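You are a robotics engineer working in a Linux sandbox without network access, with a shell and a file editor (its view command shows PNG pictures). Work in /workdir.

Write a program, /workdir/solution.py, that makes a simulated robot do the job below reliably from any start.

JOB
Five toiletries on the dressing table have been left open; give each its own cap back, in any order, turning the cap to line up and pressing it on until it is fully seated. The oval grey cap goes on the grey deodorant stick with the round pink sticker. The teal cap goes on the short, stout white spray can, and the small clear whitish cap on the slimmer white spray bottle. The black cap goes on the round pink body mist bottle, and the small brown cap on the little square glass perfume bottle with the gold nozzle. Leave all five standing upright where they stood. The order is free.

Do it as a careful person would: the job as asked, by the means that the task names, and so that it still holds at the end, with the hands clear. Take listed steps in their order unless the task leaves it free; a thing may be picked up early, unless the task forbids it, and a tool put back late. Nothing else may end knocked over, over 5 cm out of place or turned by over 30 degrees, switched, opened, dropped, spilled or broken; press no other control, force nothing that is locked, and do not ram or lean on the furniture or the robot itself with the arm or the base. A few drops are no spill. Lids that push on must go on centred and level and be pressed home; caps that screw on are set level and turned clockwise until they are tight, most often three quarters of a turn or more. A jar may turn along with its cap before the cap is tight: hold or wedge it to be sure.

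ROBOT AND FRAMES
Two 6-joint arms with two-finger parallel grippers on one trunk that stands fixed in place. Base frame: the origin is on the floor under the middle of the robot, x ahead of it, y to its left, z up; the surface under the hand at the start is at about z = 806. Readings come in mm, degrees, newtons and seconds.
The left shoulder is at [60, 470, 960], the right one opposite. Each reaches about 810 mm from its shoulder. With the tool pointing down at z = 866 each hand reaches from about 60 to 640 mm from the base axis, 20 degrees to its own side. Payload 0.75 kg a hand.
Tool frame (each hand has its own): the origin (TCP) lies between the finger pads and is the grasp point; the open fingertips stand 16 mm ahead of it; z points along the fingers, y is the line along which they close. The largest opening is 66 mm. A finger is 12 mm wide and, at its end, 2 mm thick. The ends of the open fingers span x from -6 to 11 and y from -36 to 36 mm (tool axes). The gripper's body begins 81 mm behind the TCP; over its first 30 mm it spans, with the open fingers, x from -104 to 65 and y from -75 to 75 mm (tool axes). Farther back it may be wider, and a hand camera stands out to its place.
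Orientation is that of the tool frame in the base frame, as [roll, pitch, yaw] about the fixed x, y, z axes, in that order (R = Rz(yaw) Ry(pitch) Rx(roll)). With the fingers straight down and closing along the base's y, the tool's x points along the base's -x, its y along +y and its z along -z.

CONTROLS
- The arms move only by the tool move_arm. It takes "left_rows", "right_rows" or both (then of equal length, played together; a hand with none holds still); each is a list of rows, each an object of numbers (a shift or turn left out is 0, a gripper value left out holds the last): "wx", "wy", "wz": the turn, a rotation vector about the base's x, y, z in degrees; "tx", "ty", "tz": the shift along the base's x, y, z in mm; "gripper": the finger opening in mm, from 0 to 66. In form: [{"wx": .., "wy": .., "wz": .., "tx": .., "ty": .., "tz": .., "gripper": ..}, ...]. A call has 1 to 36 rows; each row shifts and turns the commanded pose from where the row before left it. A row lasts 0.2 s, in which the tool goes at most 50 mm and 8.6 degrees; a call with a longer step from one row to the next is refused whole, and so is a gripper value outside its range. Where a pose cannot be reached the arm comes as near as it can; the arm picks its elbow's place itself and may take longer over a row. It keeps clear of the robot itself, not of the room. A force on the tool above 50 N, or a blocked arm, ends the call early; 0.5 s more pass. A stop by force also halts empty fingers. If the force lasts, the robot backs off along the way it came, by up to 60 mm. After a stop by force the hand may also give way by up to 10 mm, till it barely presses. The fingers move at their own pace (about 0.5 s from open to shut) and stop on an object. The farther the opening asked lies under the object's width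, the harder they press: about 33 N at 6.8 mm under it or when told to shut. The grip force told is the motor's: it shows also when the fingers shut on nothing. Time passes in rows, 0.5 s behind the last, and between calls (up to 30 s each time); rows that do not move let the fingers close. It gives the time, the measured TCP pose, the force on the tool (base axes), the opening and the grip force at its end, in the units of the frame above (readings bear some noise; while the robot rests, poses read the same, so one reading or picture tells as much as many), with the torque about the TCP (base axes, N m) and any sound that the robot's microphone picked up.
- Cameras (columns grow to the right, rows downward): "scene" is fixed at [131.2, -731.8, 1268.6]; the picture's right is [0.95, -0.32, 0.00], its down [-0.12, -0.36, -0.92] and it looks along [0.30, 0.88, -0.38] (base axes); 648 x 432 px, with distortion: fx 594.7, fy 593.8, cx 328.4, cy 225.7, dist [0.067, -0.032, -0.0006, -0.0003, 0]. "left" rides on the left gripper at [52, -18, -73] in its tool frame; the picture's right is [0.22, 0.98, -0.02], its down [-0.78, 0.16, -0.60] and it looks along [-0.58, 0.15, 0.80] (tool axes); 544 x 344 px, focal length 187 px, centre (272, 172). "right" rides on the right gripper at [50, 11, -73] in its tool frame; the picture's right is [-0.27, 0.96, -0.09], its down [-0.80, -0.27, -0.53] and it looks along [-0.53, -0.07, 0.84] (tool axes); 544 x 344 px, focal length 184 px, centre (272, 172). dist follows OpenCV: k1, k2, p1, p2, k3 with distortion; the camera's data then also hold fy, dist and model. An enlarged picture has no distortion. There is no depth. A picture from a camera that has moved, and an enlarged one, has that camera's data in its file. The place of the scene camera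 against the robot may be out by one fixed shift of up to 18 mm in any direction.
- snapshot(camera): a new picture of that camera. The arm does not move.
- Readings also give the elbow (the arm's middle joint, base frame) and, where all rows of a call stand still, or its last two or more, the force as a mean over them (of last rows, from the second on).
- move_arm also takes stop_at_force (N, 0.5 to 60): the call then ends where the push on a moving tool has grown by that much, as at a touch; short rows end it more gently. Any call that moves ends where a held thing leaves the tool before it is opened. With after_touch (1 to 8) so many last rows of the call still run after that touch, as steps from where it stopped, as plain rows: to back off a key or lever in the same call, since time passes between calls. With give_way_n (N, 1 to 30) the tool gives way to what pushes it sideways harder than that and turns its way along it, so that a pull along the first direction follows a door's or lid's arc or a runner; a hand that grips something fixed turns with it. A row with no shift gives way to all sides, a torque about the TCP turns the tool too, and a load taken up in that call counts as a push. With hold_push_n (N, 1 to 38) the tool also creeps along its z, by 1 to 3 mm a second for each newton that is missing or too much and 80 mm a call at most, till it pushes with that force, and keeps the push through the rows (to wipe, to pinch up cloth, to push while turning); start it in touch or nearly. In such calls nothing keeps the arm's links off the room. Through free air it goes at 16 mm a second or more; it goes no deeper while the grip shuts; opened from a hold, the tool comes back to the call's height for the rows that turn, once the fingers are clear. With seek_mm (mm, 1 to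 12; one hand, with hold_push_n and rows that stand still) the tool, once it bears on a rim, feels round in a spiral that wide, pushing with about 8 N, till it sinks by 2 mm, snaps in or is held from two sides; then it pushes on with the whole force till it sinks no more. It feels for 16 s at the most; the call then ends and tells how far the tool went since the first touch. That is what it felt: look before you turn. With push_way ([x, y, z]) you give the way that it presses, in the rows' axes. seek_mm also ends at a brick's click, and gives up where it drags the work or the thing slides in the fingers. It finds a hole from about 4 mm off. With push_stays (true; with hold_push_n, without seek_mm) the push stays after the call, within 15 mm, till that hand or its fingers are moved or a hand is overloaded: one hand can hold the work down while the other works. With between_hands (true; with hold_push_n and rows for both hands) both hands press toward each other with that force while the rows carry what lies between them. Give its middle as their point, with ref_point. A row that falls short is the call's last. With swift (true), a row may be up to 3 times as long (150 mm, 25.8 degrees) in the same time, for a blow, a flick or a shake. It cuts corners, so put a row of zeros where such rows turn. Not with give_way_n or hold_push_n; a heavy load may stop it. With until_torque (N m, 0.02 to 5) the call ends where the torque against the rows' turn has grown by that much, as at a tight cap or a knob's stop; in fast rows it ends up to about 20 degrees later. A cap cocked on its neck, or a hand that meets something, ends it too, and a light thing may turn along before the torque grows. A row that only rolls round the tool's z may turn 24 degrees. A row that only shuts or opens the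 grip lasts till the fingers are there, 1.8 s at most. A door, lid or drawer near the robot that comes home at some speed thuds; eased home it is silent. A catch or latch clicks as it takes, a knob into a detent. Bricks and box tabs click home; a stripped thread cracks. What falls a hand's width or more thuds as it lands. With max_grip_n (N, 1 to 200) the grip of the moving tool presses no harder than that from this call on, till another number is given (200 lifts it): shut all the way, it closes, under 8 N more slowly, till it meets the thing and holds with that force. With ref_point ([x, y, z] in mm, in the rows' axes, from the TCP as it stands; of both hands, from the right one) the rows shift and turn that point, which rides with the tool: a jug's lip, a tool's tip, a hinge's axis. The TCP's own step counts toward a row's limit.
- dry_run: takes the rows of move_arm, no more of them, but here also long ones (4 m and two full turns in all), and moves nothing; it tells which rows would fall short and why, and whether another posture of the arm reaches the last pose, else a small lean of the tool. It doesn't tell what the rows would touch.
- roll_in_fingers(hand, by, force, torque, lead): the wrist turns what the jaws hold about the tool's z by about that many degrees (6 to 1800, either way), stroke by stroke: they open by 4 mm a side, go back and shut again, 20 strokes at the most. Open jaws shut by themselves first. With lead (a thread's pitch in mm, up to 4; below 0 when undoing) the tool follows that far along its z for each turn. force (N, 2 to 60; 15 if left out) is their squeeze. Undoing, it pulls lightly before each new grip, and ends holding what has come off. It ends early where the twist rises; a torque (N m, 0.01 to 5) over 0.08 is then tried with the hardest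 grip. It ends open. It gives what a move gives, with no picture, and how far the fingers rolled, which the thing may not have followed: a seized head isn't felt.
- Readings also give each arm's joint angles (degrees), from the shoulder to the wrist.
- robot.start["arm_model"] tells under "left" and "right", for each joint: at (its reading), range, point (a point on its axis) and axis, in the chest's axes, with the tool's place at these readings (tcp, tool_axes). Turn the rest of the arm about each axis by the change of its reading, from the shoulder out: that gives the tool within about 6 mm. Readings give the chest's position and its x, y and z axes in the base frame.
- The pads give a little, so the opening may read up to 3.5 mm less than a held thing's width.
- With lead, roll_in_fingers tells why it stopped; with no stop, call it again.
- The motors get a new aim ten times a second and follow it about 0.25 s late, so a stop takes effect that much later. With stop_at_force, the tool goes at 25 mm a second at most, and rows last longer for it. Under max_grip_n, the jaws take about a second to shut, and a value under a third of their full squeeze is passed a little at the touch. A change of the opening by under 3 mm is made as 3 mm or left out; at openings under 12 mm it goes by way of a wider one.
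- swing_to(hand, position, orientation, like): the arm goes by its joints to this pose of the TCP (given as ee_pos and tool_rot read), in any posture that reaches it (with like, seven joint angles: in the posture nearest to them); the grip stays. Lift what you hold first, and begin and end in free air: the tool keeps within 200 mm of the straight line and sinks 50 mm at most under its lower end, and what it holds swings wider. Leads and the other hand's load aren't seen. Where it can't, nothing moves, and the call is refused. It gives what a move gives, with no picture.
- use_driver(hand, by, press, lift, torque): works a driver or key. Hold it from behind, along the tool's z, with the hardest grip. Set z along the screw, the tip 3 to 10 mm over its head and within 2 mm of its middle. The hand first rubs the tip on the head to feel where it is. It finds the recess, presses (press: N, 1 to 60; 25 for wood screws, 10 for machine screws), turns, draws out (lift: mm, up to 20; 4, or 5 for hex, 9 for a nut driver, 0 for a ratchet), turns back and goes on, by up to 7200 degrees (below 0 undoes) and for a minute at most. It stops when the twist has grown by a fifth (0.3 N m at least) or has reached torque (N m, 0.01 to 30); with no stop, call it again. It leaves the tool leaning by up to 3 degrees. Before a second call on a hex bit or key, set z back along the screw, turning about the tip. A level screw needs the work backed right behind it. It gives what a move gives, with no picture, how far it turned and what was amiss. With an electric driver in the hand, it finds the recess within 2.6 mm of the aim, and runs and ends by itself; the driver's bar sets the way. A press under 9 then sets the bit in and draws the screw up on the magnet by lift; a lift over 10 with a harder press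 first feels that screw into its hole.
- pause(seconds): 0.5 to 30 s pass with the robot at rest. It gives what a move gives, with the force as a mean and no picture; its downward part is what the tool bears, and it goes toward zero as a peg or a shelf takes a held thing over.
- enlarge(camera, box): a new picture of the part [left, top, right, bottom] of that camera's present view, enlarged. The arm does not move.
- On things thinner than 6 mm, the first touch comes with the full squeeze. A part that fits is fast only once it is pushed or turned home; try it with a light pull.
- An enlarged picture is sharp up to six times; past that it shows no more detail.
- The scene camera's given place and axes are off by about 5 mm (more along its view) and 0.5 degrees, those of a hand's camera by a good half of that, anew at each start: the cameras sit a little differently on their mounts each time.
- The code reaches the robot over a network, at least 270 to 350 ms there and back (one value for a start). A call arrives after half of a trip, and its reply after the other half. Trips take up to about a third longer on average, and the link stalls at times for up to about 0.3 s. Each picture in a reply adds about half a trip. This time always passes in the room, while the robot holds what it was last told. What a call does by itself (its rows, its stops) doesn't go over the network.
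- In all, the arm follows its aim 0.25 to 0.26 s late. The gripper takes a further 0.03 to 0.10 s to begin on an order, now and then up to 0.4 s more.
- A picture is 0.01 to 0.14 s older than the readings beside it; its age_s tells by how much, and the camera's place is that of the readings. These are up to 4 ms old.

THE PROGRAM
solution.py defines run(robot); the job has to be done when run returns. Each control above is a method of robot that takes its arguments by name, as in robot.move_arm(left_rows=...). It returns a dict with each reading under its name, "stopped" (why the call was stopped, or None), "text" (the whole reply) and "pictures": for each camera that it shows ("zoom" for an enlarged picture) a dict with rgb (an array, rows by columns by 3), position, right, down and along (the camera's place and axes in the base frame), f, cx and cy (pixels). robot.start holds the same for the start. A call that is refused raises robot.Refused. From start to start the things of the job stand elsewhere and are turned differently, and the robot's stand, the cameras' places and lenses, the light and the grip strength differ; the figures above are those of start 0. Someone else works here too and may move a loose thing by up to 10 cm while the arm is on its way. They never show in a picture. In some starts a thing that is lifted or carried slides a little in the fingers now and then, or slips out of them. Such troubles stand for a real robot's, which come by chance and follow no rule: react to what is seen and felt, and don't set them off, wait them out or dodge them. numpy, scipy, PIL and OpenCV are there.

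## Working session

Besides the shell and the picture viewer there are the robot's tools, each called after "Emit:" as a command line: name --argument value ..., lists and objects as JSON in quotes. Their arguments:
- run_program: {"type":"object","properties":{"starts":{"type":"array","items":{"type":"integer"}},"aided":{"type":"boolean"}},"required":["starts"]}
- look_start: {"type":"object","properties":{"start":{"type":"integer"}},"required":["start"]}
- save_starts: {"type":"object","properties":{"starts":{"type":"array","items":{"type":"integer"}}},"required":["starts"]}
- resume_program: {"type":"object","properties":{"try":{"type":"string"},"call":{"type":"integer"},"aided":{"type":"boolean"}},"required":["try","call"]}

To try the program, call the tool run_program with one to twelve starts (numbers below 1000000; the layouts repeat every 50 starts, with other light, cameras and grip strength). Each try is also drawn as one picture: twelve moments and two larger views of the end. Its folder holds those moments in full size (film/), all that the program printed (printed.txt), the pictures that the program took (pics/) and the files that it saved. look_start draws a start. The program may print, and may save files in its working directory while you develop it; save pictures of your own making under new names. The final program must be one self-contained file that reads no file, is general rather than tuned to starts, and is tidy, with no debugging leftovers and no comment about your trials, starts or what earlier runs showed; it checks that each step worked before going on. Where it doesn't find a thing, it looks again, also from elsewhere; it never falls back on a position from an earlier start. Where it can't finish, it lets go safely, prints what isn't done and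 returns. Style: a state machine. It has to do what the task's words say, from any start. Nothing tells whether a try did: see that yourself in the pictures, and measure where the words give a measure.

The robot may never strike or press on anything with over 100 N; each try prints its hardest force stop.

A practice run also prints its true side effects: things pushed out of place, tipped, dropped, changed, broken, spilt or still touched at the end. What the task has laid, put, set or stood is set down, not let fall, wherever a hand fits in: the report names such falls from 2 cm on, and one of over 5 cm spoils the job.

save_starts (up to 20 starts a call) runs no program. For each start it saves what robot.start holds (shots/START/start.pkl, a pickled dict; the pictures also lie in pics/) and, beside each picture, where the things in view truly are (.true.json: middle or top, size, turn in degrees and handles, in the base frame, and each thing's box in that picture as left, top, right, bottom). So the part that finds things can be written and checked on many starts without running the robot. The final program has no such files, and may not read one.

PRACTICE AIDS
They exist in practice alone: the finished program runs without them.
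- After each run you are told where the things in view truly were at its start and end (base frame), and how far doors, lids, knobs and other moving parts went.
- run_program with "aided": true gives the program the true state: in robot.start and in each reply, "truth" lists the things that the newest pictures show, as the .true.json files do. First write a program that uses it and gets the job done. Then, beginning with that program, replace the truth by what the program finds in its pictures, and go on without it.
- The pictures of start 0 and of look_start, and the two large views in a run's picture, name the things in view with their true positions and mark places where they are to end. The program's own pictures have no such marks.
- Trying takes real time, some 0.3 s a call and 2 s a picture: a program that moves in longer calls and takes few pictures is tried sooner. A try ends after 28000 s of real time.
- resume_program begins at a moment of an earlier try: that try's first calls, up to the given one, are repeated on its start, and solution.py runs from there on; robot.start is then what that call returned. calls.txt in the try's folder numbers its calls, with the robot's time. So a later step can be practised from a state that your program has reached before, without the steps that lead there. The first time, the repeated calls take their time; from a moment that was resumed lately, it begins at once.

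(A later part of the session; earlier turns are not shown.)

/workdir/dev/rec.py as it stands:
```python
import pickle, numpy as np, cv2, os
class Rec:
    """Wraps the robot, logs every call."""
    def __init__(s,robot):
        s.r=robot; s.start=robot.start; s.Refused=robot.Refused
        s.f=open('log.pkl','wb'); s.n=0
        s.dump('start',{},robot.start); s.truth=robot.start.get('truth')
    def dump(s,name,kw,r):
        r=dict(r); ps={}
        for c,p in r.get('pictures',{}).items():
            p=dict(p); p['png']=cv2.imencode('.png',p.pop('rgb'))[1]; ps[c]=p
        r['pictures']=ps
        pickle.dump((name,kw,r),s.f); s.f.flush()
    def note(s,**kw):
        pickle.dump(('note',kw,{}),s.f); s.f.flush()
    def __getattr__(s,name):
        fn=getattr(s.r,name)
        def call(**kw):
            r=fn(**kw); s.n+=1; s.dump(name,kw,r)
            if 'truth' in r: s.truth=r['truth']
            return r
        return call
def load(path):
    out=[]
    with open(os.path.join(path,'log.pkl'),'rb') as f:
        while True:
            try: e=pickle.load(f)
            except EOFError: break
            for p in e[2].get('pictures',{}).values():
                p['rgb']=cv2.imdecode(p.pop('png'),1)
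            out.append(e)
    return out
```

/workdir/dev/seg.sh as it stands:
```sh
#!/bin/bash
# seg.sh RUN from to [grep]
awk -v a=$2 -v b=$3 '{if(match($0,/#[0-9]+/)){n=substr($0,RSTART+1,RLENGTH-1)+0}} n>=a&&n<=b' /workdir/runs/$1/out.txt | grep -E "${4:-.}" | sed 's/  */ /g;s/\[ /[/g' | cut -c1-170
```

```bash
cd /workdir/dev; cat p6_job.py
```

```text
# ------------------------------------------------------------------- the job

# Poses to look from, for the left hand (the right one's are mirrored): x, y, heading, lean.
HIGH_POSES = [(400, 270, 0, 0), (390, 200, -45, 0), (370, 130, -10, -10), (340, 60, -20, 25),
              (300, 130, 10, 10), (330, 190, 45, 5), (290, 220, 0, 25), (310, 290, -50, 20)]
LOW_POSES = [(270, 310, -55, 10), (310, 250, -80, 0), (400, 300, -75, 0), (400, 140, -55, 0), (350, 190, -30, -10),
             (310, 20, -30, 0), (400, 80, 20, -5), (400, 260, 45, -10), (310, 310, 0, 0)]
POSE_SHIFTS = [(0, 0, 0, 0), (-20, -30, 12, 5), (-10, -12, -12, -3)]
PARK = {"left": (280, 420), "right": (270, -320)}
PARK_HEIGHT, LOOK_HEIGHT, CARRY_HEIGHT = 240, 200, 180  # of the tool over the table
TALLEST = 255  # of the other things on the table
MAYBE = 0.07  # the weight of an obstacle that is only supposed
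SLACK = {"brown cap": 0.9, "clear cap": 1.1, "black cap": 1.8, "teal cap": 1.5, "oval cap": 1.4}  # in lining up
SPARE = 17  # by how much the fingers open wider than a cap
ENDWISE = 3  # the cost of holding the oval cap by its ends
PLAIN = 0.4  # the share of its outline that a thing must show in a close picture
TRIES = 6  # for each cap


class Job:
    """A state machine: each state is a method that returns the next one, or raises Trouble."""

    def __init__(self, robot):
        self.arms = [Arm(robot, "left"), Arm(robot, "right")]
        self.table = None  # the height of the table top
        self.points = self.room = None  # points seen all round, and those of them on what else stands on the table
        self.views, self.things, self.verdicts = [], {}, []
        self.scans, self.tries = 0, Counter()
        self.taken = {}  # caps as they stood when first picked up
        self.on, self.done = set(), set()  # caps that were set on their bottles, and those that have snapped home
        self.arm, self.cap, self.bottle = self.arms[0], None, None  # what is being worked with and on
        self.scales = None  # the likely scales of that cap and bottle
        self.lean = self.headings = self.girth = None  # how the cap is held, and its size between the fingers
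        self.held = None  # the place and axes of the held cap in the tool frame

    # Moving about.

    def park(self, arm):
        pos = np.r_[PARK[arm.side], self.table + PARK_HEIGHT]
        if np.linalg.norm(arm.pose()[0] - pos) > 30:
            arm.travel(pos, attitude(bearing(arm, pos), 0), None if self.held else OPEN)

    def rise(self):
        pos, rot = self.arm.pose()
        self.arm.move(np.r_[pos[:2], max(pos[2], self.table + CARRY_HEIGHT)], rot)

    def columns(self, *but):
        """What stands in the way, as upright columns.

        Glass and bare tops go unseen, so whatever is not low may be tall, and so may all the row at the back.
        """
        top, others = self.table + TALLEST, [thing for thing in self.things.values() if thing not in but]
        back = max([np.median(self.room[:, 0]) - 10] + [thing.foot[0] + 60 for thing in but])
        columns = [(*corner, 2, 1) for thing in others for corner in thing.corners[::4]]
        columns += [(back, y, top, 12, MAYBE) for y in range(*TABLE_AREA[1], 20)]
        for x, y, z in self.room:
            columns.append((x, y, z + 25, 5, 1))
            if z > self.table + 45:
                columns.append((x, y, top, 12, 1 if z > self.table + 120 else MAYBE))
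        return np.array(columns)

    def way_is_free(self, pos, rot):
        """Whether the open hand has room at a pose and on the way to it."""
        columns = self.columns()
        costs = [crowding(*pose, OPEN, columns) for pose in self.arm.route(pos, rot)]
        return costs[-1] < 1 and max(costs) < costs[0] + 3

    def plans(self):
        """The ways to take the cap and set it on: cost, arm, lean, girth, and the headings at both places."""
        cap, bottle, top = self.cap, self.bottle, self.table + CARRY_HEIGHT
        holds = [(cap.size[1], (None, None))]
        if cap.name in OVAL:
            yaws = np.degrees([cap.state[3], bottle.state[3]])
            holds = [(cap.size[1], yaws), (cap.size[0], yaws + 90)]
        at_cap, at_bottle = self.columns(cap), self.columns(cap, bottle)
        for (k, arm), lean, (girth, lines) in product(enumerate(self.arms), range(5, 51, 5), holds):
            gape = min(girth + SPARE, OPEN)
            give = take = best_heading(arm, self.seat, lines[1], top, lean, gape, at_bottle)
            if cap.name not in self.on:
                take = best_heading(arm, cap.foot, lines[0], top, lean, gape, at_cap, 0.3)
            awkward = ((lean - 15) / 25) ** 2 + ENDWISE * (girth > cap.size[1])
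            yield take[0] + give[0] + awkward, k, lean, girth, (take[1], give[1])

    def holding_at(self, place, heading):
        """The tool pose that holds the cap level with its rim at a place; an oval cap is turned to the heading."""
        cap = self.carried()
        rot = from_rotvec([-cap.state[4], -cap.state[5], 0]) @ self.arm.pose()[1]
        present = np.degrees(np.arctan2(-rot[0, 1], rot[1, 1]))
        rot = turn(2, np.radians(heading - lined_up(present, cap))) @ rot
        return place - rot @ self.held[0], rot

    @property
    def seat(self):
        return self.bottle.world(SEATS[self.bottle.name] * UP)

    @property
    def gape(self):
        return min(self.girth + SPARE, OPEN)

    # Looking and listening.

    def look_from(self, arm, height, x, y, heading, lean):
        sign = np.sign(SHOULDER[arm.side][1])
        pos, rot = np.array([x, sign * y, height]), attitude(sign * heading, lean)
        for _ in range(40):
            if arm.reaches(pos, rot) and arm.joints_for(pos, rot)[2] > np.radians(40):
                arm.travel(pos, rot)
                return [arm.look()]
            pos[:2] += 5 * unit(SHOULDER[arm.side][:2] - pos[:2])
        return []

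    def search(self, views):
        """The loose caps and the bottles in the views; a bottle whose cap has been taken may be wearing it."""
        for view in views:
            view.note_ground(self.table)
        usual = np.r_[self.table * UP, np.zeros(5)]
        held = self.cap.name if self.held else None
        loose = [name for name in PAIRS if name not in self.done and name != held]
        rated = candidates([Thing(name, usual) for name in loose], views, self.verdicts)
        caps = {name: cap for name, cap in best_of(rated).items() if name not in SHEER} | self.taken
        common = np.median([cap.state for cap in caps.values()] or [usual], 0)
        for name, bottle in PAIRS.items():
            state = np.r_[usual[:6], (caps[name].state if name in caps else common)[6:]]
            shapes = [SHAPES[bottle]] * (name not in self.done) + [capped(name)] * (name in self.taken and name != held)
            rated += candidates([Thing(bottle, state, parts) for parts in shapes], views, self.verdicts)
        return best_of(rated)

    def in_view(self, thing):
        return np.abs(self.arm.in_picture(thing.top - 30 * UP) - 0.5).max() < 0.49

    def shows(self, thing, doubt):
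        """Whether a close picture shows a thing where it was; if so, the thing is fitted to all its pictures."""
        view = self.arm.zoom(thing, self.carried()) if self.held else self.arm.zoom(thing)
        if self.held:
            self.check_hold(view)
        view.covers += [other.cover for other in self.things.values() if other is not thing]
        yaw, tilt, before = 8 * (thing.name in YAWS), 4 if thing.name in self.on else 0.3, thing.changed()
        if thing.is_open and not thing.views:
            thing.size_up([view], leeway(2, 1, yaw, tilt, 0.02))
            self.scales = thing.state[6:].copy()
        share = thing.catch(view, leeway(2, 1.5, yaw, tilt, doubt), min(0.03 * len(thing.views), 0.15))
        moved = np.linalg.norm(thing.top - before.top) > (np.inf, 7, 3.5)[min(len(thing.views), 2)]
        if moved or share < max(PLAIN, 0.7 * np.median(thing.shares or 0)):
            thing.state = before.state
            return False
        thing.views.append(view)
        thing.shares.append(share)
        likely = np.r_[thing.state[:4], 0, 0, self.scales]
        thing.fit(thing.views, leeway(4, 4, yaw, tilt, doubt), (2, 1.5, 1, 0.6), 1.0, likely)
        return True

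    def miss(self, thing):
        self.verdicts.append((thing.changed(), -1))
        raise Trouble(f"the {thing.name} is not where it was")

    def spot(self, thing, doubt=0.003):
        """Make sure that a thing in the camera's view is still there, and measure it anew."""
        if self.in_view(thing) and not self.shows(thing, doubt):
            self.miss(thing)

    def look_round(self, thing, doubt):
        """Measure a thing from three sides; doubt is the share by which its size may be out."""
        back, lean = (65, 10) if thing.top[2] < self.table + 55 else (110, 20)
        thing.views, thing.shares, failures = [], [], 0
        for sway, far in ((-40, 1), (0, 1.7), (40, 1), (20, 1.3), (-15, 1)):
            if len(thing.views) == 3 or failures == 2:
                break
            heading = bearing(self.arm, thing.foot) / 2 + sway
            pos = np.r_[thing.foot[:2], self.table + CARRY_HEIGHT] - back * far * turn(2, np.radians(heading))[:, 0]
            pos, rot = np.maximum(pos, [260, -330, 0]), attitude(heading, lean * far)
            for _ in range(20):
                if self.arm.reaches(pos, rot) and self.way_is_free(pos, rot):
                    self.arm.travel(pos, rot, OPEN)
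                    failures += self.in_view(thing) and not self.shows(thing, doubt)
                    break
                pos[:2] += 5 * unit(SHOULDER[self.arm.side][:2] - pos[:2])
        if failures == 2 or max(thing.shares, default=0) < 1.3 * PLAIN:
            self.miss(thing)

    def carried(self):
        """The cap, put where the hand now holds it."""
        pos, rot = self.arm.pose()
        self.cap.put(pos + rot @ self.held[0], rot @ self.held[1])
        return self.cap

    def gripped(self):
        return self.girth / 2 < self.arm.width < self.gape - 5

    def note_hold(self):
        pos, rot = self.arm.pose()
        self.held = rot.T @ (self.cap.foot - pos), rot.T @ self.cap.rot

    def note_grip(self):
        """See where the shutting fingers have pushed the cap, which still stands on its ground."""
        self.note_hold()
        self.held[0][1] = 0
        free = leeway(1.0, 0.1, 3 * (self.cap.name in YAWS), 3 if self.cap.name in self.on else 0.5)
        free[6, 6] = 0.01
        if not self.gripped() or self.cap.catch(self.arm.zoom(self.carried()), free, 0.03) < 0.7 * PLAIN:
            self.let_go()
            raise Trouble(f"the {self.cap.name} is not gripped")
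        self.note_hold()

    def check_hold(self, view):
        """See how the cap sits in the fingers; it may have slid or turned between the pads."""
        kept, slid, across = self.cap.changed(), self.cap.changed(), unit(view.tool[1][:2, 1])
        tight = leeway(0.15, 0.15, 0.5 * (self.cap.name in YAWS), 0.2)
        loose = tight + leeway(3, 3)
        loose[:2, :2] -= 2.8 * np.outer(across, across)
        loose[4:6, 4:6] += np.radians(5) * np.outer(across, across)
        trials, shares = [kept, slid], [kept.fit([view], tight, (1.5, 1, 0.6), 1.5), slid.catch(view, loose)]
        share = self.cap.adopt_best(trials, shares, 0.1)
        if share < 1.5 * PLAIN:
            trials = [kept.changed(np.r_[along * across[1], -along * across[0], -down, np.zeros(5)])
                      for along in (-8, -4, 0, 4, 8) for down in (0, 3, 6, 9, 12)]
            shares = [trial.fit([view], loose, (2, 1.5, 1, 0.6), 1.5) for trial in trials]
            share = self.cap.adopt_best([self.cap] + trials, [share] + shares, 0.1)
        if not self.gripped() or share < PLAIN:
            raise Trouble(f"the {self.cap.name} is not held properly")
        self.note_hold()
        view.covers.append(self.cap.cover)

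    def let_go(self):
        self.arm.release(self.gape)
        self.held = None

    def snapped(self):
        """Whether the cap has been heard to snap home, and not to pop off again."""
        return self.arm.sounds.rfind("snap") > self.arm.sounds.rfind("pop")

    # The states.

    def survey(self):
        """Look round from high up to calibrate the arms and find the table top."""
        height = min(arm.pose()[0][2] for arm in self.arms)
        for poses in ([(320, 290, 0, 10)], HIGH_POSES):
            for arm in self.arms:
                for pose in poses:
                    self.views += self.look_from(arm, height, *pose)
        calibrate(self.arms, self.views)
        self.table = table_height(self.views)
        return self.scan

    def scan(self):
        """Look over the whole table, each time from other places, and find the bottles and caps."""
        views, poses = [], np.add(LOW_POSES, POSE_SHIFTS[self.scans % len(POSE_SHIFTS)])
        self.scans += 1
        for arm in self.arms:
            for pose in poses:
                views += self.look_from(arm, self.table + LOOK_HEIGHT, *pose)
        if self.points is None:
            views, self.views = views + self.views, []
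            self.points = calibrate(self.arms, views)
        self.things = self.search(views)
        self.on = {name for name, bottle in PAIRS.items() if bottle in self.things and not self.things[bottle].is_open}
        self.table = np.median([self.table] + [thing.foot[2] for thing in self.things.values()])
        self.room = obstacles(self.points, self.table, self.things.values())
        return self.put_down if self.held else self.choose

    def choose(self):
        """Choose a cap, the arm for it, and how the hand takes it and sets it on."""
        names = [name for name in PAIRS if name not in self.done and self.tries[name] < TRIES]
        if not names:
            return self.finish
        # The oval cap leaves the hand no choice of heading, and to far bottles it leans over the near ones.
        depths = {name: self.things[PAIRS[name]].foot[0] if PAIRS[name] in self.things else 0 for name in names}
        name = min(names, key=lambda name: (self.tries[name], name not in OVAL, -depths[name]))
        self.tries[name] += 1
        for arm in self.arms:
            arm.sounds = ""
        for wanted in (name, PAIRS[name]):
            if wanted not in self.things and wanted not in self.on:
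                raise Trouble(f"the {wanted} is not found")
        bottle = self.bottle = self.things[PAIRS[name]]
        cap = self.cap = Thing(name, np.r_[self.seat, bottle.state[3:]]) if name in self.on else self.things[name]
        cost, k, self.lean, self.girth, self.headings = min(self.plans())
        if cost == np.inf:
            self.verdicts += [(cap.changed(), -1), (bottle.changed(), -1)]
            raise Trouble(f"neither arm reaches both the {name} and its bottle")
        self.arm = self.arms[k]
        self.park(self.arms[1 - k])
        return self.inspect if name in self.on else self.measure

    def measure(self):
        """Measure the bottle and its cap, which is made to the same scale."""
        self.scales = self.bottle.state[6:].copy()
        self.look_round(self.bottle, 0.03)
        self.scales = self.cap.state[6:] = self.bottle.state[6:].copy()
        self.look_round(self.cap, 0.005)
        return self.pick

    def inspect(self):
        """See how a cap that has not snapped home sits on its bottle; if askew, it comes off again."""
        self.bottle.parts = self.bottle.parts[-1:]
        self.measure()
        off, tilt = self.cap.foot - self.seat, np.degrees(np.linalg.norm(self.cap.state[4:6]))
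        return self.pick if np.linalg.norm(off[:2]) > 1.5 or tilt > 4 else self.press

    def pick(self):
        """Come down on the cap, looking at it on the way, grip it gently and lift it."""
        arm, cap = self.arm, self.cap
        for height in (self.table + CARRY_HEIGHT - 25 - cap.foot[2], 45, 12, 0):
            rot = attitude(lined_up(self.headings[0], cap), self.lean)
            pos = cap.foot + (PINCH_HEIGHT + height) * UP - rot @ PINCH
            if height > 45:
                arm.travel(pos, rot, self.gape)
            else:
                arm.move(pos, rot, pace=5 + height / 3)
            self.spot(cap, 0.005)
        self.scales = cap.state[6:].copy()
        self.taken.setdefault(cap.name, cap.changed())
        arm.grip()
        self.note_grip()
        self.rise()
        return self.recover if cap.name in self.on else self.carry

    def carry(self):
        """Bring the cap over its bottle."""
        del self.things[self.cap.name]
        rot = attitude(self.headings[1], self.lean)
        self.arm.travel(np.r_[(self.seat - rot @ self.held[0])[:2], self.table + CARRY_HEIGHT], rot)
        self.spot(self.bottle)
        return self.line_up

    def line_up(self):
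        """Line the cap up by pictures that show it with the bottle, and slip its rim over the nozzle."""
        arm, cap, bottle = self.arm, self.cap, self.bottle
        for attempt in range(8):
            for gap in (36, 18):
                arm.move(*self.holding_at(bottle.top + gap * UP, lined_up(self.headings[1], bottle)), pace=gap / 3)
                self.spot(bottle)
            free = arm.lower(self.held[0], bottle.top + 5 * UP)
            self.spot(bottle)
            off, tilt = np.linalg.norm((cap.foot - bottle.top)[:2]), np.degrees(np.linalg.norm(cap.state[4:6]))
            slack = SLACK[cap.name] + 0.1 * attempt
            if free and off < slack and tilt < 3:
                # A rim that meets the spray button must not push it.
                if arm.lower(self.held[0], bottle.top - 3.5 * UP, slack + 0.5, max(BRUSH, arm.load + 1.2)):
                    return self.set_on
        raise Trouble(f"the {cap.name} does not line up")

    def set_on(self):
        """Lower the cap until it rests, and let go."""
        arm, rot = self.arm, self.arm.pose()[1]
        self.on.add(self.cap.name)
        self.verdicts.append((self.bottle.changed(), 1))
        arm.lower(self.held[0], self.seat + UP)
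        self.let_go()
        arm.move(arm.pose()[0] + 45 * UP, rot, pace=8)
        self.cap.put(self.seat + UP, turn(2, self.bottle.state[3]))
        if not self.snapped() and self.cap.catch(arm.zoom(self.cap), leeway(1.5, 0.7, 0, 1), 0.1) < 0.7 * PLAIN:
            raise Trouble(f"the {self.cap.name} has not settled on its bottle")
        return self.press

    def press(self):
        """Press on the middle of the cap with the shut fingertips, ever harder, until it snaps home."""
        arm, top = self.arm, self.cap.top
        if not self.snapped():
            rot = attitude(self.headings[1], self.lean)
            arm.travel(top + 60 * UP - rot @ TIP, rot)
            arm.move(top + 16 * UP - rot @ TIP, rot, pace=6, grip=0)
            arm.lower(TIP, top + 3 * UP)
            for push in range(3, 43, 3):
                slipped = arm.where(TIP)[2] < self.seat[2] + self.cap.size[2] - 4
                if self.snapped() or slipped or np.linalg.norm(arm.force) > 43:
                    break
                arm.bear_down(top - rot @ TIP, rot, push)
            arm.relax()
        return self.confirm

    def confirm(self):
        """With the hand clear, make sure that the cap has snapped home and that the bottle stands with it on."""
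        bottle = self.bottle
        self.rise()
        if not self.snapped():
            raise Trouble(f"the {self.cap.name} has not snapped home")
        self.done.add(self.cap.name)
        bottle.parts, bottle.views = capped(self.cap.name), []
        if bottle.catch(self.arm.zoom(bottle), leeway(2, 1), 0.05) < 0.7 * PLAIN:
            raise Trouble(f"the {bottle.name} is not where it was")
        return self.choose

    def put_down(self):
        """Stand the held cap on a free spot of the table, near where it came from."""
        arm, cap, top, plans = self.arm, self.cap, self.table + CARRY_HEIGHT, []
        for shift in ((0, 0), (0, 35), (0, -35), (35, 0), (35, 35), (35, -35), (0, 70), (0, -70)):
            place = (*(self.taken[cap.name].foot[:2] + shift), self.table)
            cost, heading = best_heading(arm, np.array(place), None, top, self.lean, self.gape, self.columns(), 0.3)
            plans.append((cost + np.hypot(*shift) / 15, heading, place))
        _, heading, place = min(plans)
        arm.travel(*self.holding_at(place + (CARRY_HEIGHT - 25) * UP, heading))
        arm.move(*self.holding_at(place + 20 * UP, heading), pace=12)
        arm.lower(self.held[0], place - 4 * UP)
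        self.things[cap.name] = self.carried()
        cap.put(np.r_[cap.foot[:2], self.table], turn(2, cap.state[3]))
        self.let_go()
        self.rise()
        return self.choose

    def recover(self):
        """Get the hands clear and look at everything anew."""
        if self.table is None:
            return self.survey
        if self.held and (self.snapped() or not self.gripped()):
            self.let_go()
        if self.snapped():
            self.done.add(self.cap.name)
        self.rise()
        self.park(self.arm)
        return self.scan

    def finish(self):
        for arm in self.arms:
            self.park(arm)

    def report(self):
        for name, bottle in PAIRS.items():
            if name not in self.done:
                print(f"Not done: the {name} is not seated on the {bottle}.")
            elif bottle not in self.things:
                print(f"Not sure: the {bottle} got its cap, but is no longer seen standing.")


def run(robot):
    job = Job(robot)
    state, troubles = job.survey, 0
    while state and troubles < TRIES:
        if state == job.choose:
            troubles = 0
        try:
            state = state()
        except (Trouble, robot.Refused) as trouble:
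            print(f"Trouble: {trouble}.")
            state, troubles = job.recover, troubles + 1
    job.report()
```

```bash
cd /workdir; cat > solution.py <<'E'
def run(robot):
    def show(k,r): print(k,r['left_ee_pos'],r['left_force'],r['left_grip_width'],r['left_grip_force'],r.get('heard'),[(t['centre'],t['tilt']) for t in r['truth'] if t['name'] in('dry shampoo can','dry shampoo can cap')])
    show('s',robot.start)
    show('soft',robot.move_arm(left_rows=[{'gripper':0}]*2, max_grip_n=1))
    show('open',robot.move_arm(left_rows=[{'tz':0.02,'gripper':47.28}]*4))
E
cat runs/028*/printed.txt; cat dev/p5_plan.py; cat dev/solution_wrap.py; cat dev/wrap.py
```

```text
s [453.5, 9.5, 800.9] [8.7, -8.8, 7.8] 30.6 6.6 None [([451.0, 8.0, 743.0], 0), ([451.0, 8.0, 794.0], 2)]
open [453.6, 9.4, 800.7] [4.1, -5.2, 1.2] 47.6 0.0 None [([454.0, 8.0, 743.0], 0), ([431.0, -27.0, 718.0], 88)]
# ------------------------------------------------------------------ planning

PINCH = np.array([2.5, 0.0, 6.0])  # the point of the pads that is laid on a cap's axis
PINCH_HEIGHT = 19  # over the cap's rim
OVAL = "oval cap", "deodorant stick"
TIP = np.array([7.5, 0.0, 15.5])  # the point of the shut fingertips that presses


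def hand_balls(width):
    """The hand as balls (x, y, z, radius) in the tool frame."""
    half = width / 2
    side = [(0, half + 2, 11, 7), (0, half + 4, -6, 11), (8, half + 8, -25, 12), (-8, half + 8, -25, 12),
            (16, half + 15, -45, 15), (-16, half + 15, -45, 15), (0, half + 15, -66, 20),
            (10, 65, -88, 16), (-10, 65, -88, 16), (12, 40, -90, 17), (-12, 40, -90, 17),
            (55, 13, -85, 16), (-100, 12, -112, 18), (-75, 12, -123, 18)]
    middle = [(28, 0, -90, 14), (-48, 0, -124, 18), (0, 0, -115, 32), (0, 0, -160, 44), (0, 0, -205, 46)]
    return np.vstack([side, np.multiply(side, [1, -1, 1, 1]), middle])


def crowding(pos, rot, width, columns):
    """The cost of how near the hand comes to upright columns (x, y, top, radius, weight)."""
    balls = hand_balls(width)
    apart = (balls[:, :3] @ rot.T + pos)[:, None] - columns[:, :3]
    sideways = np.linalg.norm(apart[..., :2], axis=-1) - columns[:, 3]
    gaps = np.hypot(np.maximum(sideways, 0), np.maximum(apart[..., 2], 0)) - balls[:, 3:]
    return np.linalg.norm(np.max(columns[:, 4] * np.clip(3 - gaps / 10, 0, 4) ** 3, 1))


def bearing(arm, point):
    return np.degrees(np.arctan2(*(point[:2] - SHOULDER[arm.side][:2])[::-1]))


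def lined_up(heading, thing):
    """The nearest heading that runs along or across an oval thing; for others any heading will do."""
    return heading + (np.degrees(thing.state[3]) - heading + 45) % 90 - 45 if thing.name in OVAL else heading


def best_heading(arm, place, line, top, lean, width, columns, straight=1.0):
    """Cost and heading of the best way to hold a cap at a place, coming from the height top.

    With a line (degrees), the heading has to run along it.
    """
    outward = bearing(arm, place)
    best = np.inf, outward
    for sway in range(-150, 151, 15) if line is None else (line - outward) % 180 - np.array([0, 180]):
        rot = attitude(outward + sway, lean)
        low = place + PINCH_HEIGHT * UP - rot @ PINCH
        high = np.r_[low[:2], top]
        if arm.reaches(low, rot) and arm.reaches(high, rot):
            q = np.degrees(arm.joints_for(low, rot))
            cost = crowding(low, rot, width, columns) + (max(0, 35 - q[4]) / 10) ** 2 + (max(0, 60 - q[2]) / 15) ** 2
            cost += straight * (sway / 60) ** 2 * (0.3 + lean / 20)
            best = min(best, (cost, outward + sway))
    return best


def obstacles(points, table, things):
    """Those of the points seen in the room that belong to other things standing over the table."""
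    points = points[(points[:, 2] > table + 15) & (points[:, 2] < table + 400) & (np.abs(points[:, :2]).max(1) < 760)]
    for thing in things:
        points = points[np.linalg.norm(points[:, :2] - thing.foot[:2], axis=1) > thing.size[0] / 2 + 15]
    return points[np.sum(np.linalg.norm(points[:, None] - points, axis=2) < 30, 1) > 2]


import sys; sys.path.insert(0,'/workdir/dev')
import wrap
def run(robot): wrap.run(robot,cheat=False)
"""dev wrapper: logs, traces; optional truth instead of search"""
import sys,time,traceback; sys.path.insert(0,'/workdir/dev')
import numpy as np, sol
from rec import Rec
from sol import *
from off import TN,true_thing
np.set_printoptions(precision=2,suppress=True,linewidth=200)
def run(robot,cheat=False,stop=None):
    r=Rec(robot);real=sys.stdout;sys.stdout=open('out.txt','w',1);T={};J=[]
    dump=r.dump
    def dump2(name,kw,rep):
        dump(name,kw,rep)
        for t in rep.get('truth',[]):
            o=T.get(t['name']);T[t['name']]=t
            if o and 'tilt' in t and 'tilt' in o and 'button' not in t['name'] and 'plug' not in t['name'] and not(J and J[0].held and TN[J[0].cap.name]==t['name']) and (np.abs(np.subtract(o['centre'],t['centre'])).max()>2 or abs(o['tilt']-t['tilt'])>3): print(f'   #{r.n} TRUTH {t["name"]} {o["centre"]}->{t["centre"]} tilt {t["tilt"]}')
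        if rep.get('heard'): print(f'   #{r.n} HEARD',rep['heard'])
    r.dump=dump2
    for t in robot.start.get('truth',[]): T[t['name']]=t
    fit=Thing.fit
    def fit2(self,views,*a,**k):
        b=self.state.copy();sh=fit(self,views,*a,**k);who=sys._getframe(1).f_code.co_name.replace('shows','spot')
        if views and views[-1].focal>230 and who not in('catch','<listcomp>'):
            print(f'   #{r.n} {who} {self.name} n{len(views)} {sh:.2f} d{(self.state-b)[:3]} ang{np.degrees(self.state[3:6])} sc{self.state[6:]*100}')
            r.note(fit=who,name=self.name,state=self.state.copy(),share=sh,n=len(views))
        return sh
    Thing.fit=fit2
    catch=Thing.catch
    def catch2(self,*a):
        b=self.state.copy();sh=catch(self,*a);who=sys._getframe(1).f_code.co_name.replace('shows','spot');print(f'   #{r.n} catch {who} {self.name} {sh:.2f} d{(self.state-b)[:3]} {np.degrees(self.state[4:6]).round()}');who=='spot' or r.note(fit=who,name=self.name,state=self.state.copy(),share=sh,n=1);return sh
    Thing.catch=catch2
    edge,nudge=Arm.bear_down,Arm.nudge
    def edge2(self,pos,rot,push):
        edge(self,pos,rot,push);print(f'   #{r.n} bear {push} e{self.pose()[0]-pos} F{self.force}')
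    def nudge2(self,sh):
        nudge(self,sh);l=sys._getframe(1).f_locals
        if 'place' in l: print(f'   #{r.n} nudge e{self.where(l["point"])-l["place"]} L{self.load:.1f}')
    Arm.bear_down,Arm.nudge=edge2,nudge2
    def traced(n):
        f=getattr(Job,n)
        def g(self):
            J[:]=[self]
            print(f'#{r.n} {n.upper()} cpu{time.process_time():.0f}',*([self.cap.name,self.arm.side,self.lean,np.array(self.headings),np.degrees(self.arm.q),self.held[0] if self.held else '',self.arm.width] if self.lean else []))
            r.note(state=n,errors=[a.errors for a in self.arms],table=self.table,things={k:t.state.copy() for k,t in self.things.items()},held=self.held,cap=self.cap and self.cap.name,room=self.room)
            if n==stop: return None
            return f(self)
        g.__name__=n;setattr(Job,n,g)
    names=list(vars(Job));[traced(n) for n in names[names.index('survey'):names.index('finish')+1]]
    let=Job.let_go
    def let2(self):
        p=self.carried().foot.copy();r.note(rest=1,cap=self.cap.state.copy());let(self)
        print(' RESTED',self.cap.name,round(p[2]-self.seat[2],1),'off',(p-self.seat)[:2],self.arm.sounds,'width',self.arm.width)
    Job.let_go=let2
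    rel=Arm.release
    def rel2(self,w):
        p=self.pose()[0];rel(self,w);print(f'   #{r.n} release moved',self.pose()[0]-p)
    Arm.release=rel2
    try: sol.run(r)
    except Exception: print(traceback.format_exc());print('CRASH',file=real)
    print('done',len(J[0].done),dict(J[0].tries) if sum(J[0].tries.values())>5 else '',file=real)
```

Emit:
resume_program --try "027_start14" --call 464 --aided true

```text
start 14: the program ran to its end; ended at 901 s after 2 calls; force stops 0; side effects: the hand isn't clear of dry shampoo; picture: runs/029_start14/film.png
truly, at the start (base frame, mm): deodorant stick middle [496.0, 194.0, 747.0], turned -67.0 degrees; dry shampoo can middle [451.0, 8.0, 743.0], turned -108.0 degrees; small face mist middle [491.0, -67.0, 745.0], turned -113.0 degrees; pink body mist middle [520.0, -131.0, 747.0], turned -138.0 degrees; square perfume bottle middle [404.0, -187.0, 736.0], turned -137.0 degrees; square perfume bottle spray button middle [404.0, -187.0, 776.0], slid to -0.0 (shut 0.0, open 4.0); setting spray cap middle [601.0, -285.0, 912.0], turned -87.0 degrees; pink body mist spray button middle [520.0, -131.0, 798.0], slid to -0.0 (shut 0.0, open 4.0); setting spray middle [601.0, -285.0, 850.0], turned -87.0 degrees; small face mist spray button middle [491.0, -67.0, 794.0], slid to -0.0 (shut 0.0, open 4.0); mascara cap middle [532.0, -371.0, 777.0], turned -144.0 degrees; powder jar lid middle [619.0, -222.0, 820.0], turned -57.0 degrees; square perfume bottle cap middle [353.0, -150.0, 716.0], turned -128.0 degrees; powder jar middle [619.0, -222.0, 808.0], turned -57.0 degrees; curler handle middle [587.0, -342.0, 803.0], turned to -0.0 degrees (shut 0.0, open 15.0); eyelash curler middle [597.0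, -353.0, 815.0], turned -131.0 degrees
truly, at the end (base frame, mm): deodorant stick middle [496.0, 194.0, 747.0], turned -68.0 degrees; dry shampoo can middle [451.0, 8.0, 743.0], turned -109.0 degrees; small face mist middle [491.0, -67.0, 745.0], turned -113.0 degrees; pink body mist middle [522.0, -129.0, 747.0], turned -138.0 degrees; square perfume bottle middle [404.0, -187.0, 736.0], turned -137.0 degrees; dry shampoo can cap middle [451.0, 8.0, 793.0], turned -89.0 degrees; small face mist cap middle [491.0, -66.0, 793.0], turned -93.0 degrees; pink body mist cap middle [522.0, -129.0, 799.0], turned -56.0 degrees; deodorant stick cap middle [496.0, 194.0, 786.0], turned -67.0 degrees; roll-on cap middle [588.0, -134.0, 778.0], turned -130.0 degrees; green mousse can middle [635.0, 86.0, 797.0], turned -68.0 degrees; square perfume bottle spray button middle [404.0, -187.0, 776.0], slid to -0.0 (shut 0.0, open 4.0); square perfume bottle cap middle [353.0, -150.0, 716.0], turned -128.0 degrees; white deodorant can middle [630.0, -89.0, 781.0], turned -137.0 degrees; roll-on deodorant middle [588.0, -134.0, 745.0], turned -130.0 degrees; deodorant spray button middle [630.0, -89.0, 871.0], slid to -0.0 (shut 0.0, open 3.0)
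truly, parts that move: square perfume bottle spray button slides from 0 (shut) to 4 (open) mm: -0 at the start, -0 to -0 on the way, -0 at the end; pink body mist spray button slides from 0 (shut) to 4 (open) mm: -0 at the start, -0 to -0 on the way, -0 at the end; small face mist spray button slides from 0 (shut) to 4 (open) mm: -0 at the start, -0 to -0 on the way, -0 at the end; curler handle turns from 0 (shut) to 15 (open) degrees: -0 at the start, -0 to -0 on the way, -0 at the end; deodorant spray button slides from 0 (shut) to 3 (open) mm: -0 at the start, -0 to -0 on the way, -0 at the end
s [453.5, 9.5, 800.9] [8.7, -8.8, 7.8] 30.6 6.6 None [([451.0, 8.0, 743.0], 0), ([451.0, 8.0, 794.0], 2)]
soft [453.7, 9.1, 799.7] [2.3, -2.5, 4.2] 30.9 2.6 snap [([451.0, 8.0, 743.0], 0), ([451.0, 8.0, 793.0], 0)]
open [453.7, 9.1, 799.7] [3.7, -5.8, 1.5] 46.9 0.0 None [([451.0, 8.0, 743.0], 0), ([451.0, 8.0, 793.0], 0)]
```

```bash
cd /workdir; cat > solution.py <<'E'
def run(robot):
    def show(k,r): print(k,r['left_ee_pos'],r['left_force'],r['left_grip_width'],r['left_grip_force'],r.get('heard'),[(t['centre'],t['tilt']) for t in r['truth'] if t['name'] in('dry shampoo can','dry shampoo can cap')])
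    show('s',robot.start)
    show('soft',robot.move_arm(left_rows=[{'tz':0.02,'gripper':0}]*3, max_grip_n=1))
    for w in (33.5,37,47):
        show('open',robot.move_arm(left_rows=[{'tz':0.02,'gripper':w}]*2))
E
cd dev; ./seg.sh 027_start14 440 470 | cut -c1-200
```

```text
 #440 nudge e[0.94 -0.82 5.62] L3.4
 #441 nudge e[1.04 -0.82 5.22] L4.5
 #442 nudge e[0.04 -0.02 2.42] L5.0
 #443 nudge e[-0.06 -0.02 1.92] L-0.7
 #444 check_hold teal cap n1 0.82 d[-0.06 0.04 -0.06] ang[43.04 -0.75 -0.88] sc[-9.67 -8.18]
 #444 catch check_hold teal cap 0.85 d[-0.12 0.02 -0.07] [-1. -1.]
 #444 catch spot spray can 0.82 d[-0.16 0.06 0.02] [0. -0.]
 #444 spot spray can n10 0.81 d[0.14 -0.05 -0.02] ang[0. 0.12 -0.13] sc[-9.53 -8.22]
 #445 nudge e[0.34 -0.86 10.27] L1.8
 #446 nudge e[0.69 -1.23 8.97] L6.2
 #447 nudge e[-0.23 0. 6.16] L4.3
 #448 nudge e[0.1 -0.33 6.17] L3.3
 #449 nudge e[0.25 -0.7 5.28] L6.1
 #450 nudge e[0.51 -0.97 4.88] L6.6
 #451 nudge e[0.11 -0.37 2.58] L5.9
 #452 nudge e[0.12 -0.27 2.18] L3.4
#452 SET_ON cpu195 teal cap left 15 [-92.73 -49.5 ] [-49.48 49.93 58.89 -0.02 55.58 -0.64] [9.3 -0.23 24.63] 30.6
 #453 nudge e[0.76 -1.01 17.61] L4.6
 #454 nudge e[0.86 -1.21 16.61] L3.9
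 #455 nudge e[0.16 -0.42 13. ] L6.1
 #456 nudge e[-0.34 0.08 11.5 ] L6.8
 #457 nudge e[-0.57 0.11 9.89] L3.5
 #458 nudge e[0.1 -0.25 8.9 ] L5.0
 #459 nudge e[-0.39 0.44 5.19] L3.7
 #460 nudge e[-0.39 0.14 4.09] L2.9
 #461 nudge e[0.17 -0.43 2.4 ] L4.2
 #462 nudge e[0.38 -0.53 0.7 ] L5.0
 #463 nudge e[0.38 -0.53 0.6 ] L4.7
 #464 nudge e[0.33 -0.6 -0.29] L9.5
 #465 TRUTH dry shampoo can [451.0, 8.0, 743.0]->[454.0, 8.0, 743.0] tilt 0
 #465 release moved [0.1 -0.1 -0.19]
 RESTED teal cap 0.7 off [0.33 -0.6 ] width 47.6
 #467 catch set_on teal cap 0.22 d[1.5 -0.02 0.09] [0. -0.]
Trouble: the teal cap has not settled on its bottle.
#467 RECOVER cpu195 teal cap left 15 [-92.73 -49.5 ] [-49.55 48.37 57.21 0.21 58.63 -0.73] 47.6
#469 SCAN cpu195 teal cap left 15 [-92.73 -49.5 ] [-13.63 -22.84 131.08 0.03 70.96 -2.04] 65.6
```

Emit:
resume_program --try "027_start14" --call 464 --aided true

```text
start 14: the program ran to its end; ended at 904 s after 4 calls; force stops 0; side effects: the hand isn't clear of dry shampoo; picture: runs/030_start14/film.png
truly, at the start (base frame, mm): deodorant stick middle [496.0, 194.0, 747.0], turned -67.0 degrees; dry shampoo can middle [451.0, 8.0, 743.0], turned -108.0 degrees; small face mist middle [491.0, -67.0, 745.0], turned -113.0 degrees; pink body mist middle [520.0, -131.0, 747.0], turned -138.0 degrees; square perfume bottle middle [404.0, -187.0, 736.0], turned -137.0 degrees; square perfume bottle spray button middle [404.0, -187.0, 776.0], slid to -0.0 (shut 0.0, open 4.0); setting spray cap middle [601.0, -285.0, 912.0], turned -87.0 degrees; pink body mist spray button middle [520.0, -131.0, 798.0], slid to -0.0 (shut 0.0, open 4.0); setting spray middle [601.0, -285.0, 850.0], turned -87.0 degrees; small face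 mist spray button middle [491.0, -67.0, 794.0], slid to -0.0 (shut 0.0, open 4.0); mascara cap middle [532.0, -371.0, 777.0], turned -144.0 degrees; powder jar lid middle [619.0, -222.0, 820.0], turned -57.0 degrees; square perfume bottle cap middle [353.0, -150.0, 716.0], turned -128.0 degrees; powder jar middle [619.0, -222.0, 808.0], turned -57.0 degrees; curler handle middle [587.0, -342.0, 803.0], turned to -0.0 degrees (shut 0.0, open 15.0); eyelash curler middle [597.0, -353.0, 815.0], turned -131.0 degrees
truly, at the end (base frame, mm): deodorant stick middle [496.0, 194.0, 747.0], turned -68.0 degrees; dry shampoo can middle [451.0, 8.0, 743.0], turned -109.0 degrees; small face mist middle [491.0, -67.0, 745.0], turned -113.0 degrees; pink body mist middle [522.0, -129.0, 747.0], turned -138.0 degrees; square perfume bottle middle [404.0, -187.0, 736.0], turned -137.0 degrees; dry shampoo can cap middle [451.0, 8.0, 793.0], turned -89.0 degrees; small face mist cap middle [491.0, -66.0, 793.0], turned -93.0 degrees; pink body mist cap middle [522.0, -129.0, 799.0], turned -56.0 degrees; deodorant stick cap middle [496.0, 194.0, 786.0], turned -67.0 degrees; roll-on cap middle [588.0, -134.0, 778.0], turned -130.0 degrees; green mousse can middle [635.0, 86.0, 797.0], turned -68.0 degrees; square perfume bottle spray button middle [404.0, -187.0, 776.0], slid to -0.0 (shut 0.0, open 4.0); square perfume bottle cap middle [353.0, -150.0, 716.0], turned -128.0 degrees; white deodorant can middle [630.0, -89.0, 781.0], turned -137.0 degrees; roll-on deodorant middle [588.0, -134.0, 745.0], turned -130.0 degrees; deodorant spray button middle [630.0, -89.0, 871.0], slid to -0.0 (shut 0.0, open 3.0)
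truly, parts that move: square perfume bottle spray button slides from 0 (shut) to 4 (open) mm: -0 at the start, -0 to -0 on the way, -0 at the end; pink body mist spray button slides from 0 (shut) to 4 (open) mm: -0 at the start, -0 to -0 on the way, -0 at the end; small face mist spray button slides from 0 (shut) to 4 (open) mm: -0 at the start, -0 to -0 on the way, -0 at the end; curler handle turns from 0 (shut) to 15 (open) degrees: -0 at the start, -0 to -0 on the way, -0 at the end; deodorant spray button slides from 0 (shut) to 3 (open) mm: -0 at the start, -0 to -0 on the way, -0 at the end
s [453.5, 9.5, 800.9] [8.7, -8.8, 7.8] 30.6 6.6 None [([451.0, 8.0, 743.0], 0), ([451.0, 8.0, 794.0], 2)]
soft [453.7, 9.1, 799.7] [2.2, -2.5, 4.2] 30.9 2.6 snap [([451.0, 8.0, 743.0], 0), ([451.0, 8.0, 793.0], 0)]
open [453.7, 9.1, 799.7] [3.7, -5.8, 1.5] 33.9 0.0 None [([451.0, 8.0, 743.0], 0), ([451.0, 8.0, 793.0], 0)]
open [453.7, 9.1, 799.7] [3.4, -5.4, 1.6] 36.9 0.0 None [([451.0, 8.0, 743.0], 0), ([451.0, 8.0, 793.0], 0)]
open [453.7, 9.1, 799.7] [3.6, -4.6, 0.1] 46.9 0.0 None [([451.0, 8.0, 743.0], 0), ([451.0, 8.0, 793.0], 0)]
```

```bash
cd /workdir; cat > solution.py <<'E'
def run(robot):
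    def show(k,r): print(k,r['left_ee_pos'],r['left_force'],r['left_grip_width'],r['left_grip_force'],r.get('heard'),[(t['centre'],t['tilt']) for t in r['truth'] if t['name'] in('dry shampoo can','dry shampoo can cap')])
    show('s',robot.start)
    for w in (33.8,37,47):
        show('open',robot.move_arm(left_rows=[{'tz':0.02,'gripper':w}]*2))
E

```

```text
(no output)
```

Emit:
resume_program --try "027_start14" --call 464 --aided true

```text
start 14: the program ran to its end; ended at 903 s after 3 calls; force stops 0; side effects: the hand isn't clear of dry shampoo; picture: runs/031_start14/film.png
truly, at the start (base frame, mm): deodorant stick middle [496.0, 194.0, 747.0], turned -67.0 degrees; dry shampoo can middle [451.0, 8.0, 743.0], turned -108.0 degrees; small face mist middle [491.0, -67.0, 745.0], turned -113.0 degrees; pink body mist middle [520.0, -131.0, 747.0], turned -138.0 degrees; square perfume bottle middle [404.0, -187.0, 736.0], turned -137.0 degrees; square perfume bottle spray button middle [404.0, -187.0, 776.0], slid to -0.0 (shut 0.0, open 4.0); setting spray cap middle [601.0, -285.0, 912.0], turned -87.0 degrees; pink body mist spray button middle [520.0, -131.0, 798.0], slid to -0.0 (shut 0.0, open 4.0); setting spray middle [601.0, -285.0, 850.0], turned -87.0 degrees; small face mist spray button middle [491.0, -67.0, 794.0], slid to -0.0 (shut 0.0, open 4.0); mascara cap middle [532.0, -371.0, 777.0], turned -144.0 degrees; powder jar lid middle [619.0, -222.0, 820.0], turned -57.0 degrees; square perfume bottle cap middle [353.0, -150.0, 716.0], turned -128.0 degrees; powder jar middle [619.0, -222.0, 808.0], turned -57.0 degrees; curler handle middle [587.0, -342.0, 803.0], turned to -0.0 degrees (shut 0.0, open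 15.0); eyelash curler middle [597.0, -353.0, 815.0], turned -131.0 degrees
truly, at the end (base frame, mm): deodorant stick middle [496.0, 194.0, 747.0], turned -68.0 degrees; dry shampoo can middle [451.0, 8.0, 743.0], turned -109.0 degrees; small face mist middle [491.0, -67.0, 745.0], turned -113.0 degrees; pink body mist middle [522.0, -129.0, 747.0], turned -138.0 degrees; square perfume bottle middle [404.0, -187.0, 736.0], turned -137.0 degrees; dry shampoo can cap middle [451.0, 8.0, 795.0], turned -88.0 degrees; small face mist cap middle [491.0, -66.0, 793.0], turned -93.0 degrees; pink body mist cap middle [522.0, -129.0, 799.0], turned -56.0 degrees; deodorant stick cap middle [496.0, 194.0, 786.0], turned -67.0 degrees; roll-on cap middle [588.0, -134.0, 778.0], turned -130.0 degrees; green mousse can middle [635.0, 86.0, 797.0], turned -68.0 degrees; square perfume bottle spray button middle [404.0, -187.0, 776.0], slid to -0.0 (shut 0.0, open 4.0); white deodorant can middle [630.0, -89.0, 781.0], turned -137.0 degrees; square perfume bottle cap middle [353.0, -150.0, 716.0], turned -128.0 degrees; roll-on deodorant middle [588.0, -134.0, 745.0], turned -130.0 degrees; deodorant spray button middle [630.0, -89.0, 871.0], slid to -0.0 (shut 0.0, open 3.0)
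truly, parts that move: square perfume bottle spray button slides from 0 (shut) to 4 (open) mm: -0 at the start, -0 to -0 on the way, -0 at the end; pink body mist spray button slides from 0 (shut) to 4 (open) mm: -0 at the start, -0 to -0 on the way, -0 at the end; small face mist spray button slides from 0 (shut) to 4 (open) mm: -0 at the start, -0 to -0 on the way, -0 at the end; curler handle turns from 0 (shut) to 15 (open) degrees: -0 at the start, -0 to -0 on the way, -0 at the end; deodorant spray button slides from 0 (shut) to 3 (open) mm: -0 at the start, -0 to -0 on the way, -0 at the end
s [453.5, 9.5, 800.9] [8.7, -8.8, 7.8] 30.6 6.6 None [([451.0, 8.0, 743.0], 0), ([451.0, 8.0, 794.0], 2)]
open [453.6, 9.4, 800.7] [4.1, -5.2, 1.2] 33.5 0.0 None [([451.0, 8.0, 743.0], 0), ([451.0, 8.0, 795.0], 0)]
open [453.6, 9.4, 800.7] [4.4, -4.5, 1.2] 36.6 0.1 None [([451.0, 8.0, 743.0], 0), ([451.0, 8.0, 795.0], 0)]
open [453.6, 9.4, 800.7] [3.6, -5.0, 0.9] 46.6 0.1 None [([451.0, 8.0, 743.0], 0), ([451.0, 8.0, 795.0], 0)]
```

```bash
cd /workdir; grep -h -B3 "RESTED" runs/027_start7004/out.txt | grep -v "^--" | cut -c1-150 | head -40; grep -h "bear\|HEARD" runs/027_start7004/out.txt | cut -c1-100 | head -30
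```

```text
   #122 nudge e[-0.16 -0.01  4.61] L4.9
   #123 nudge e[-0.11 -0.21  2.21] L5.6
   #124 release moved [ 0.01 -0.29 -0.7 ]
 RESTED oval cap 3.2 off [-0.11 -0.21]  width 43.6
   #209 nudge e[1.59 0.07 5.77] L8.3
   #210 nudge e[2.6  0.51 5.67] L9.9
   #211 release moved [-0.1 -0.  -0.1]
 RESTED brown cap 6.7 off [2.6  0.51]  width 35.8
   #273 nudge e[ 2.37 -1.42 15.4 ] L9.3
   #274 nudge e[ 3.22 -2.21 14.69] L14.5
   #275 release moved [ 0.2 -0.1 -0. ]
 RESTED teal cap 15.7 off [ 3.22 -2.21]  width 49.1
   #365 nudge e[-0.61 -0.54  1.65] L4.6
   #366 nudge e[-1.04 -0.98 -0.15] L-0.4
   #367 release moved [-0.4  -0.59 -2.7 ]
 RESTED clear cap 0.9 off [-1.04 -0.98]  width 36.9
   #436 nudge e[ 0.66 -0.37  1.39] L6.2
   #437 nudge e[0.56 0.12 0.59] L6.6
   #438 release moved [0. 0. 0.]
 RESTED black cap 1.6 off [0.56 0.12]  width 46.8
   #134 bear 3 e[-0.17  1.58 -0.04] F[ 3.3 -1.5  5.3]
   #135 bear 6 e[ 0.24  1.29 -0.33] F[ 1.7  0.7 11.4]
   #136 bear 9 e[ 0.35  0.99 -0.34] F[ 2.4 -0.8 15.6]
   #137 bear 12 e[ 0.55  0.79 -0.44] F[ 2.3  0.  17.9]
   #138 HEARD snap
   #138 bear 15 e[ 0.34  0.89 -1.33] F[ 5.8 -1.6 19.7]
   #222 bear 3 e[-0.5   0.58  1.75] F[-1.8 -1.6  8.3]
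   #223 bear 6 e[-0.61  0.34  1.44] F[-1.6  0.4  9.8]
   #224 bear 9 e[-0.29  0.61  1.54] F[ 3.6  3.4 13.5]
   #225 bear 12 e[-0.2   0.21  1.34] F[ 2.   2.5 15.7]
   #226 bear 15 e[0.01 0.21 1.24] F[-0.2  2.3 17.4]
   #227 HEARD snap
   #227 bear 18 e[-0.42 -1.51 -0.15] F[-0.1 -1.5 18.8]
   #383 bear 3 e[0.31 0.51 2.98] F[1.5 1.  6.7]
   #384 bear 6 e[0.1  0.42 2.78] F[ 7.6  8.1 11.6]
   #385 HEARD snap
   #385 bear 9 e[-0.58  0.11  1.68] F[ 8.3  8.9 14.8]
   #450 bear 3 e[-0.82 -1.36  0.51] F[6.6 5.2 7.5]
   #451 HEARD snap
   #451 bear 6 e[ 0.14 -0.63 -0.59] F[ 2.6  0.6 12.5]
```

```bash
cd /workdir; grep -h "SET_ON" runs/027_start7004/out.txt | cut -c1-170; cat > solution.py <<'E'
MODE=0
def run(robot):
    def show(k,r): print(k,r['left_ee_pos'],r['left_force'],r['left_grip_width'],r['left_grip_force'],r.get('heard'),[(t['centre'],t['tilt']) for t in r['truth'] if t['name'] in('deodorant stick','deodorant stick cap')]);return r
    r=show('s',robot.start)
    for i in range(9):
        r=robot.move_arm(left_rows=[{'tz':-0.6}]*3)
        if r['left_force'][2]>robot.start['left_force'][2]+7: break
    show('pushed',r);w=r['left_grip_width']
    if MODE&2: show('soft',robot.move_arm(left_rows=[{'tz':0.02,'gripper':0}]*3, max_grip_n=1))
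    if MODE&1: show('ajar',robot.move_arm(left_rows=[{'tz':0.02,'gripper':w+3.3}]*2))
    show('open',robot.move_arm(left_rows=[{'tz':0.02,'gripper':w+17}]*4))
E
```

```text
#114 SET_ON cpu73 oval cap left 5 [  88.42 -110.79] [-41.99  22.38 102.58  -4.54  53.42  73.35] [ 1.63  0.24 26.43] 25.5
#201 SET_ON cpu77 brown cap right 45 [86.61 -2.14] [ 40.67  23.32 120.94 -95.78  29.44 128.97] [16.71  0.16 20.19] 18.9
#271 SET_ON cpu80 teal cap left 5 [ -5.41 -34.99] [-35.48  34.16  81.88   0.75  58.03   2.11] [ 4.25  0.16 25.14] 32.1
#358 SET_ON cpu108 clear cap right 15 [65.57 46.24] [46.76 42.29 67.41 -2.1  55.48  3.57] [ 9.16 -0.27 25.27] 19.9
#427 SET_ON cpu112 black cap right 10 [60.52 44.29] [45.08 28.34 90.6  -2.74 51.07  4.17] [ 7.53 -0.09 25.2 ] 30.8
```

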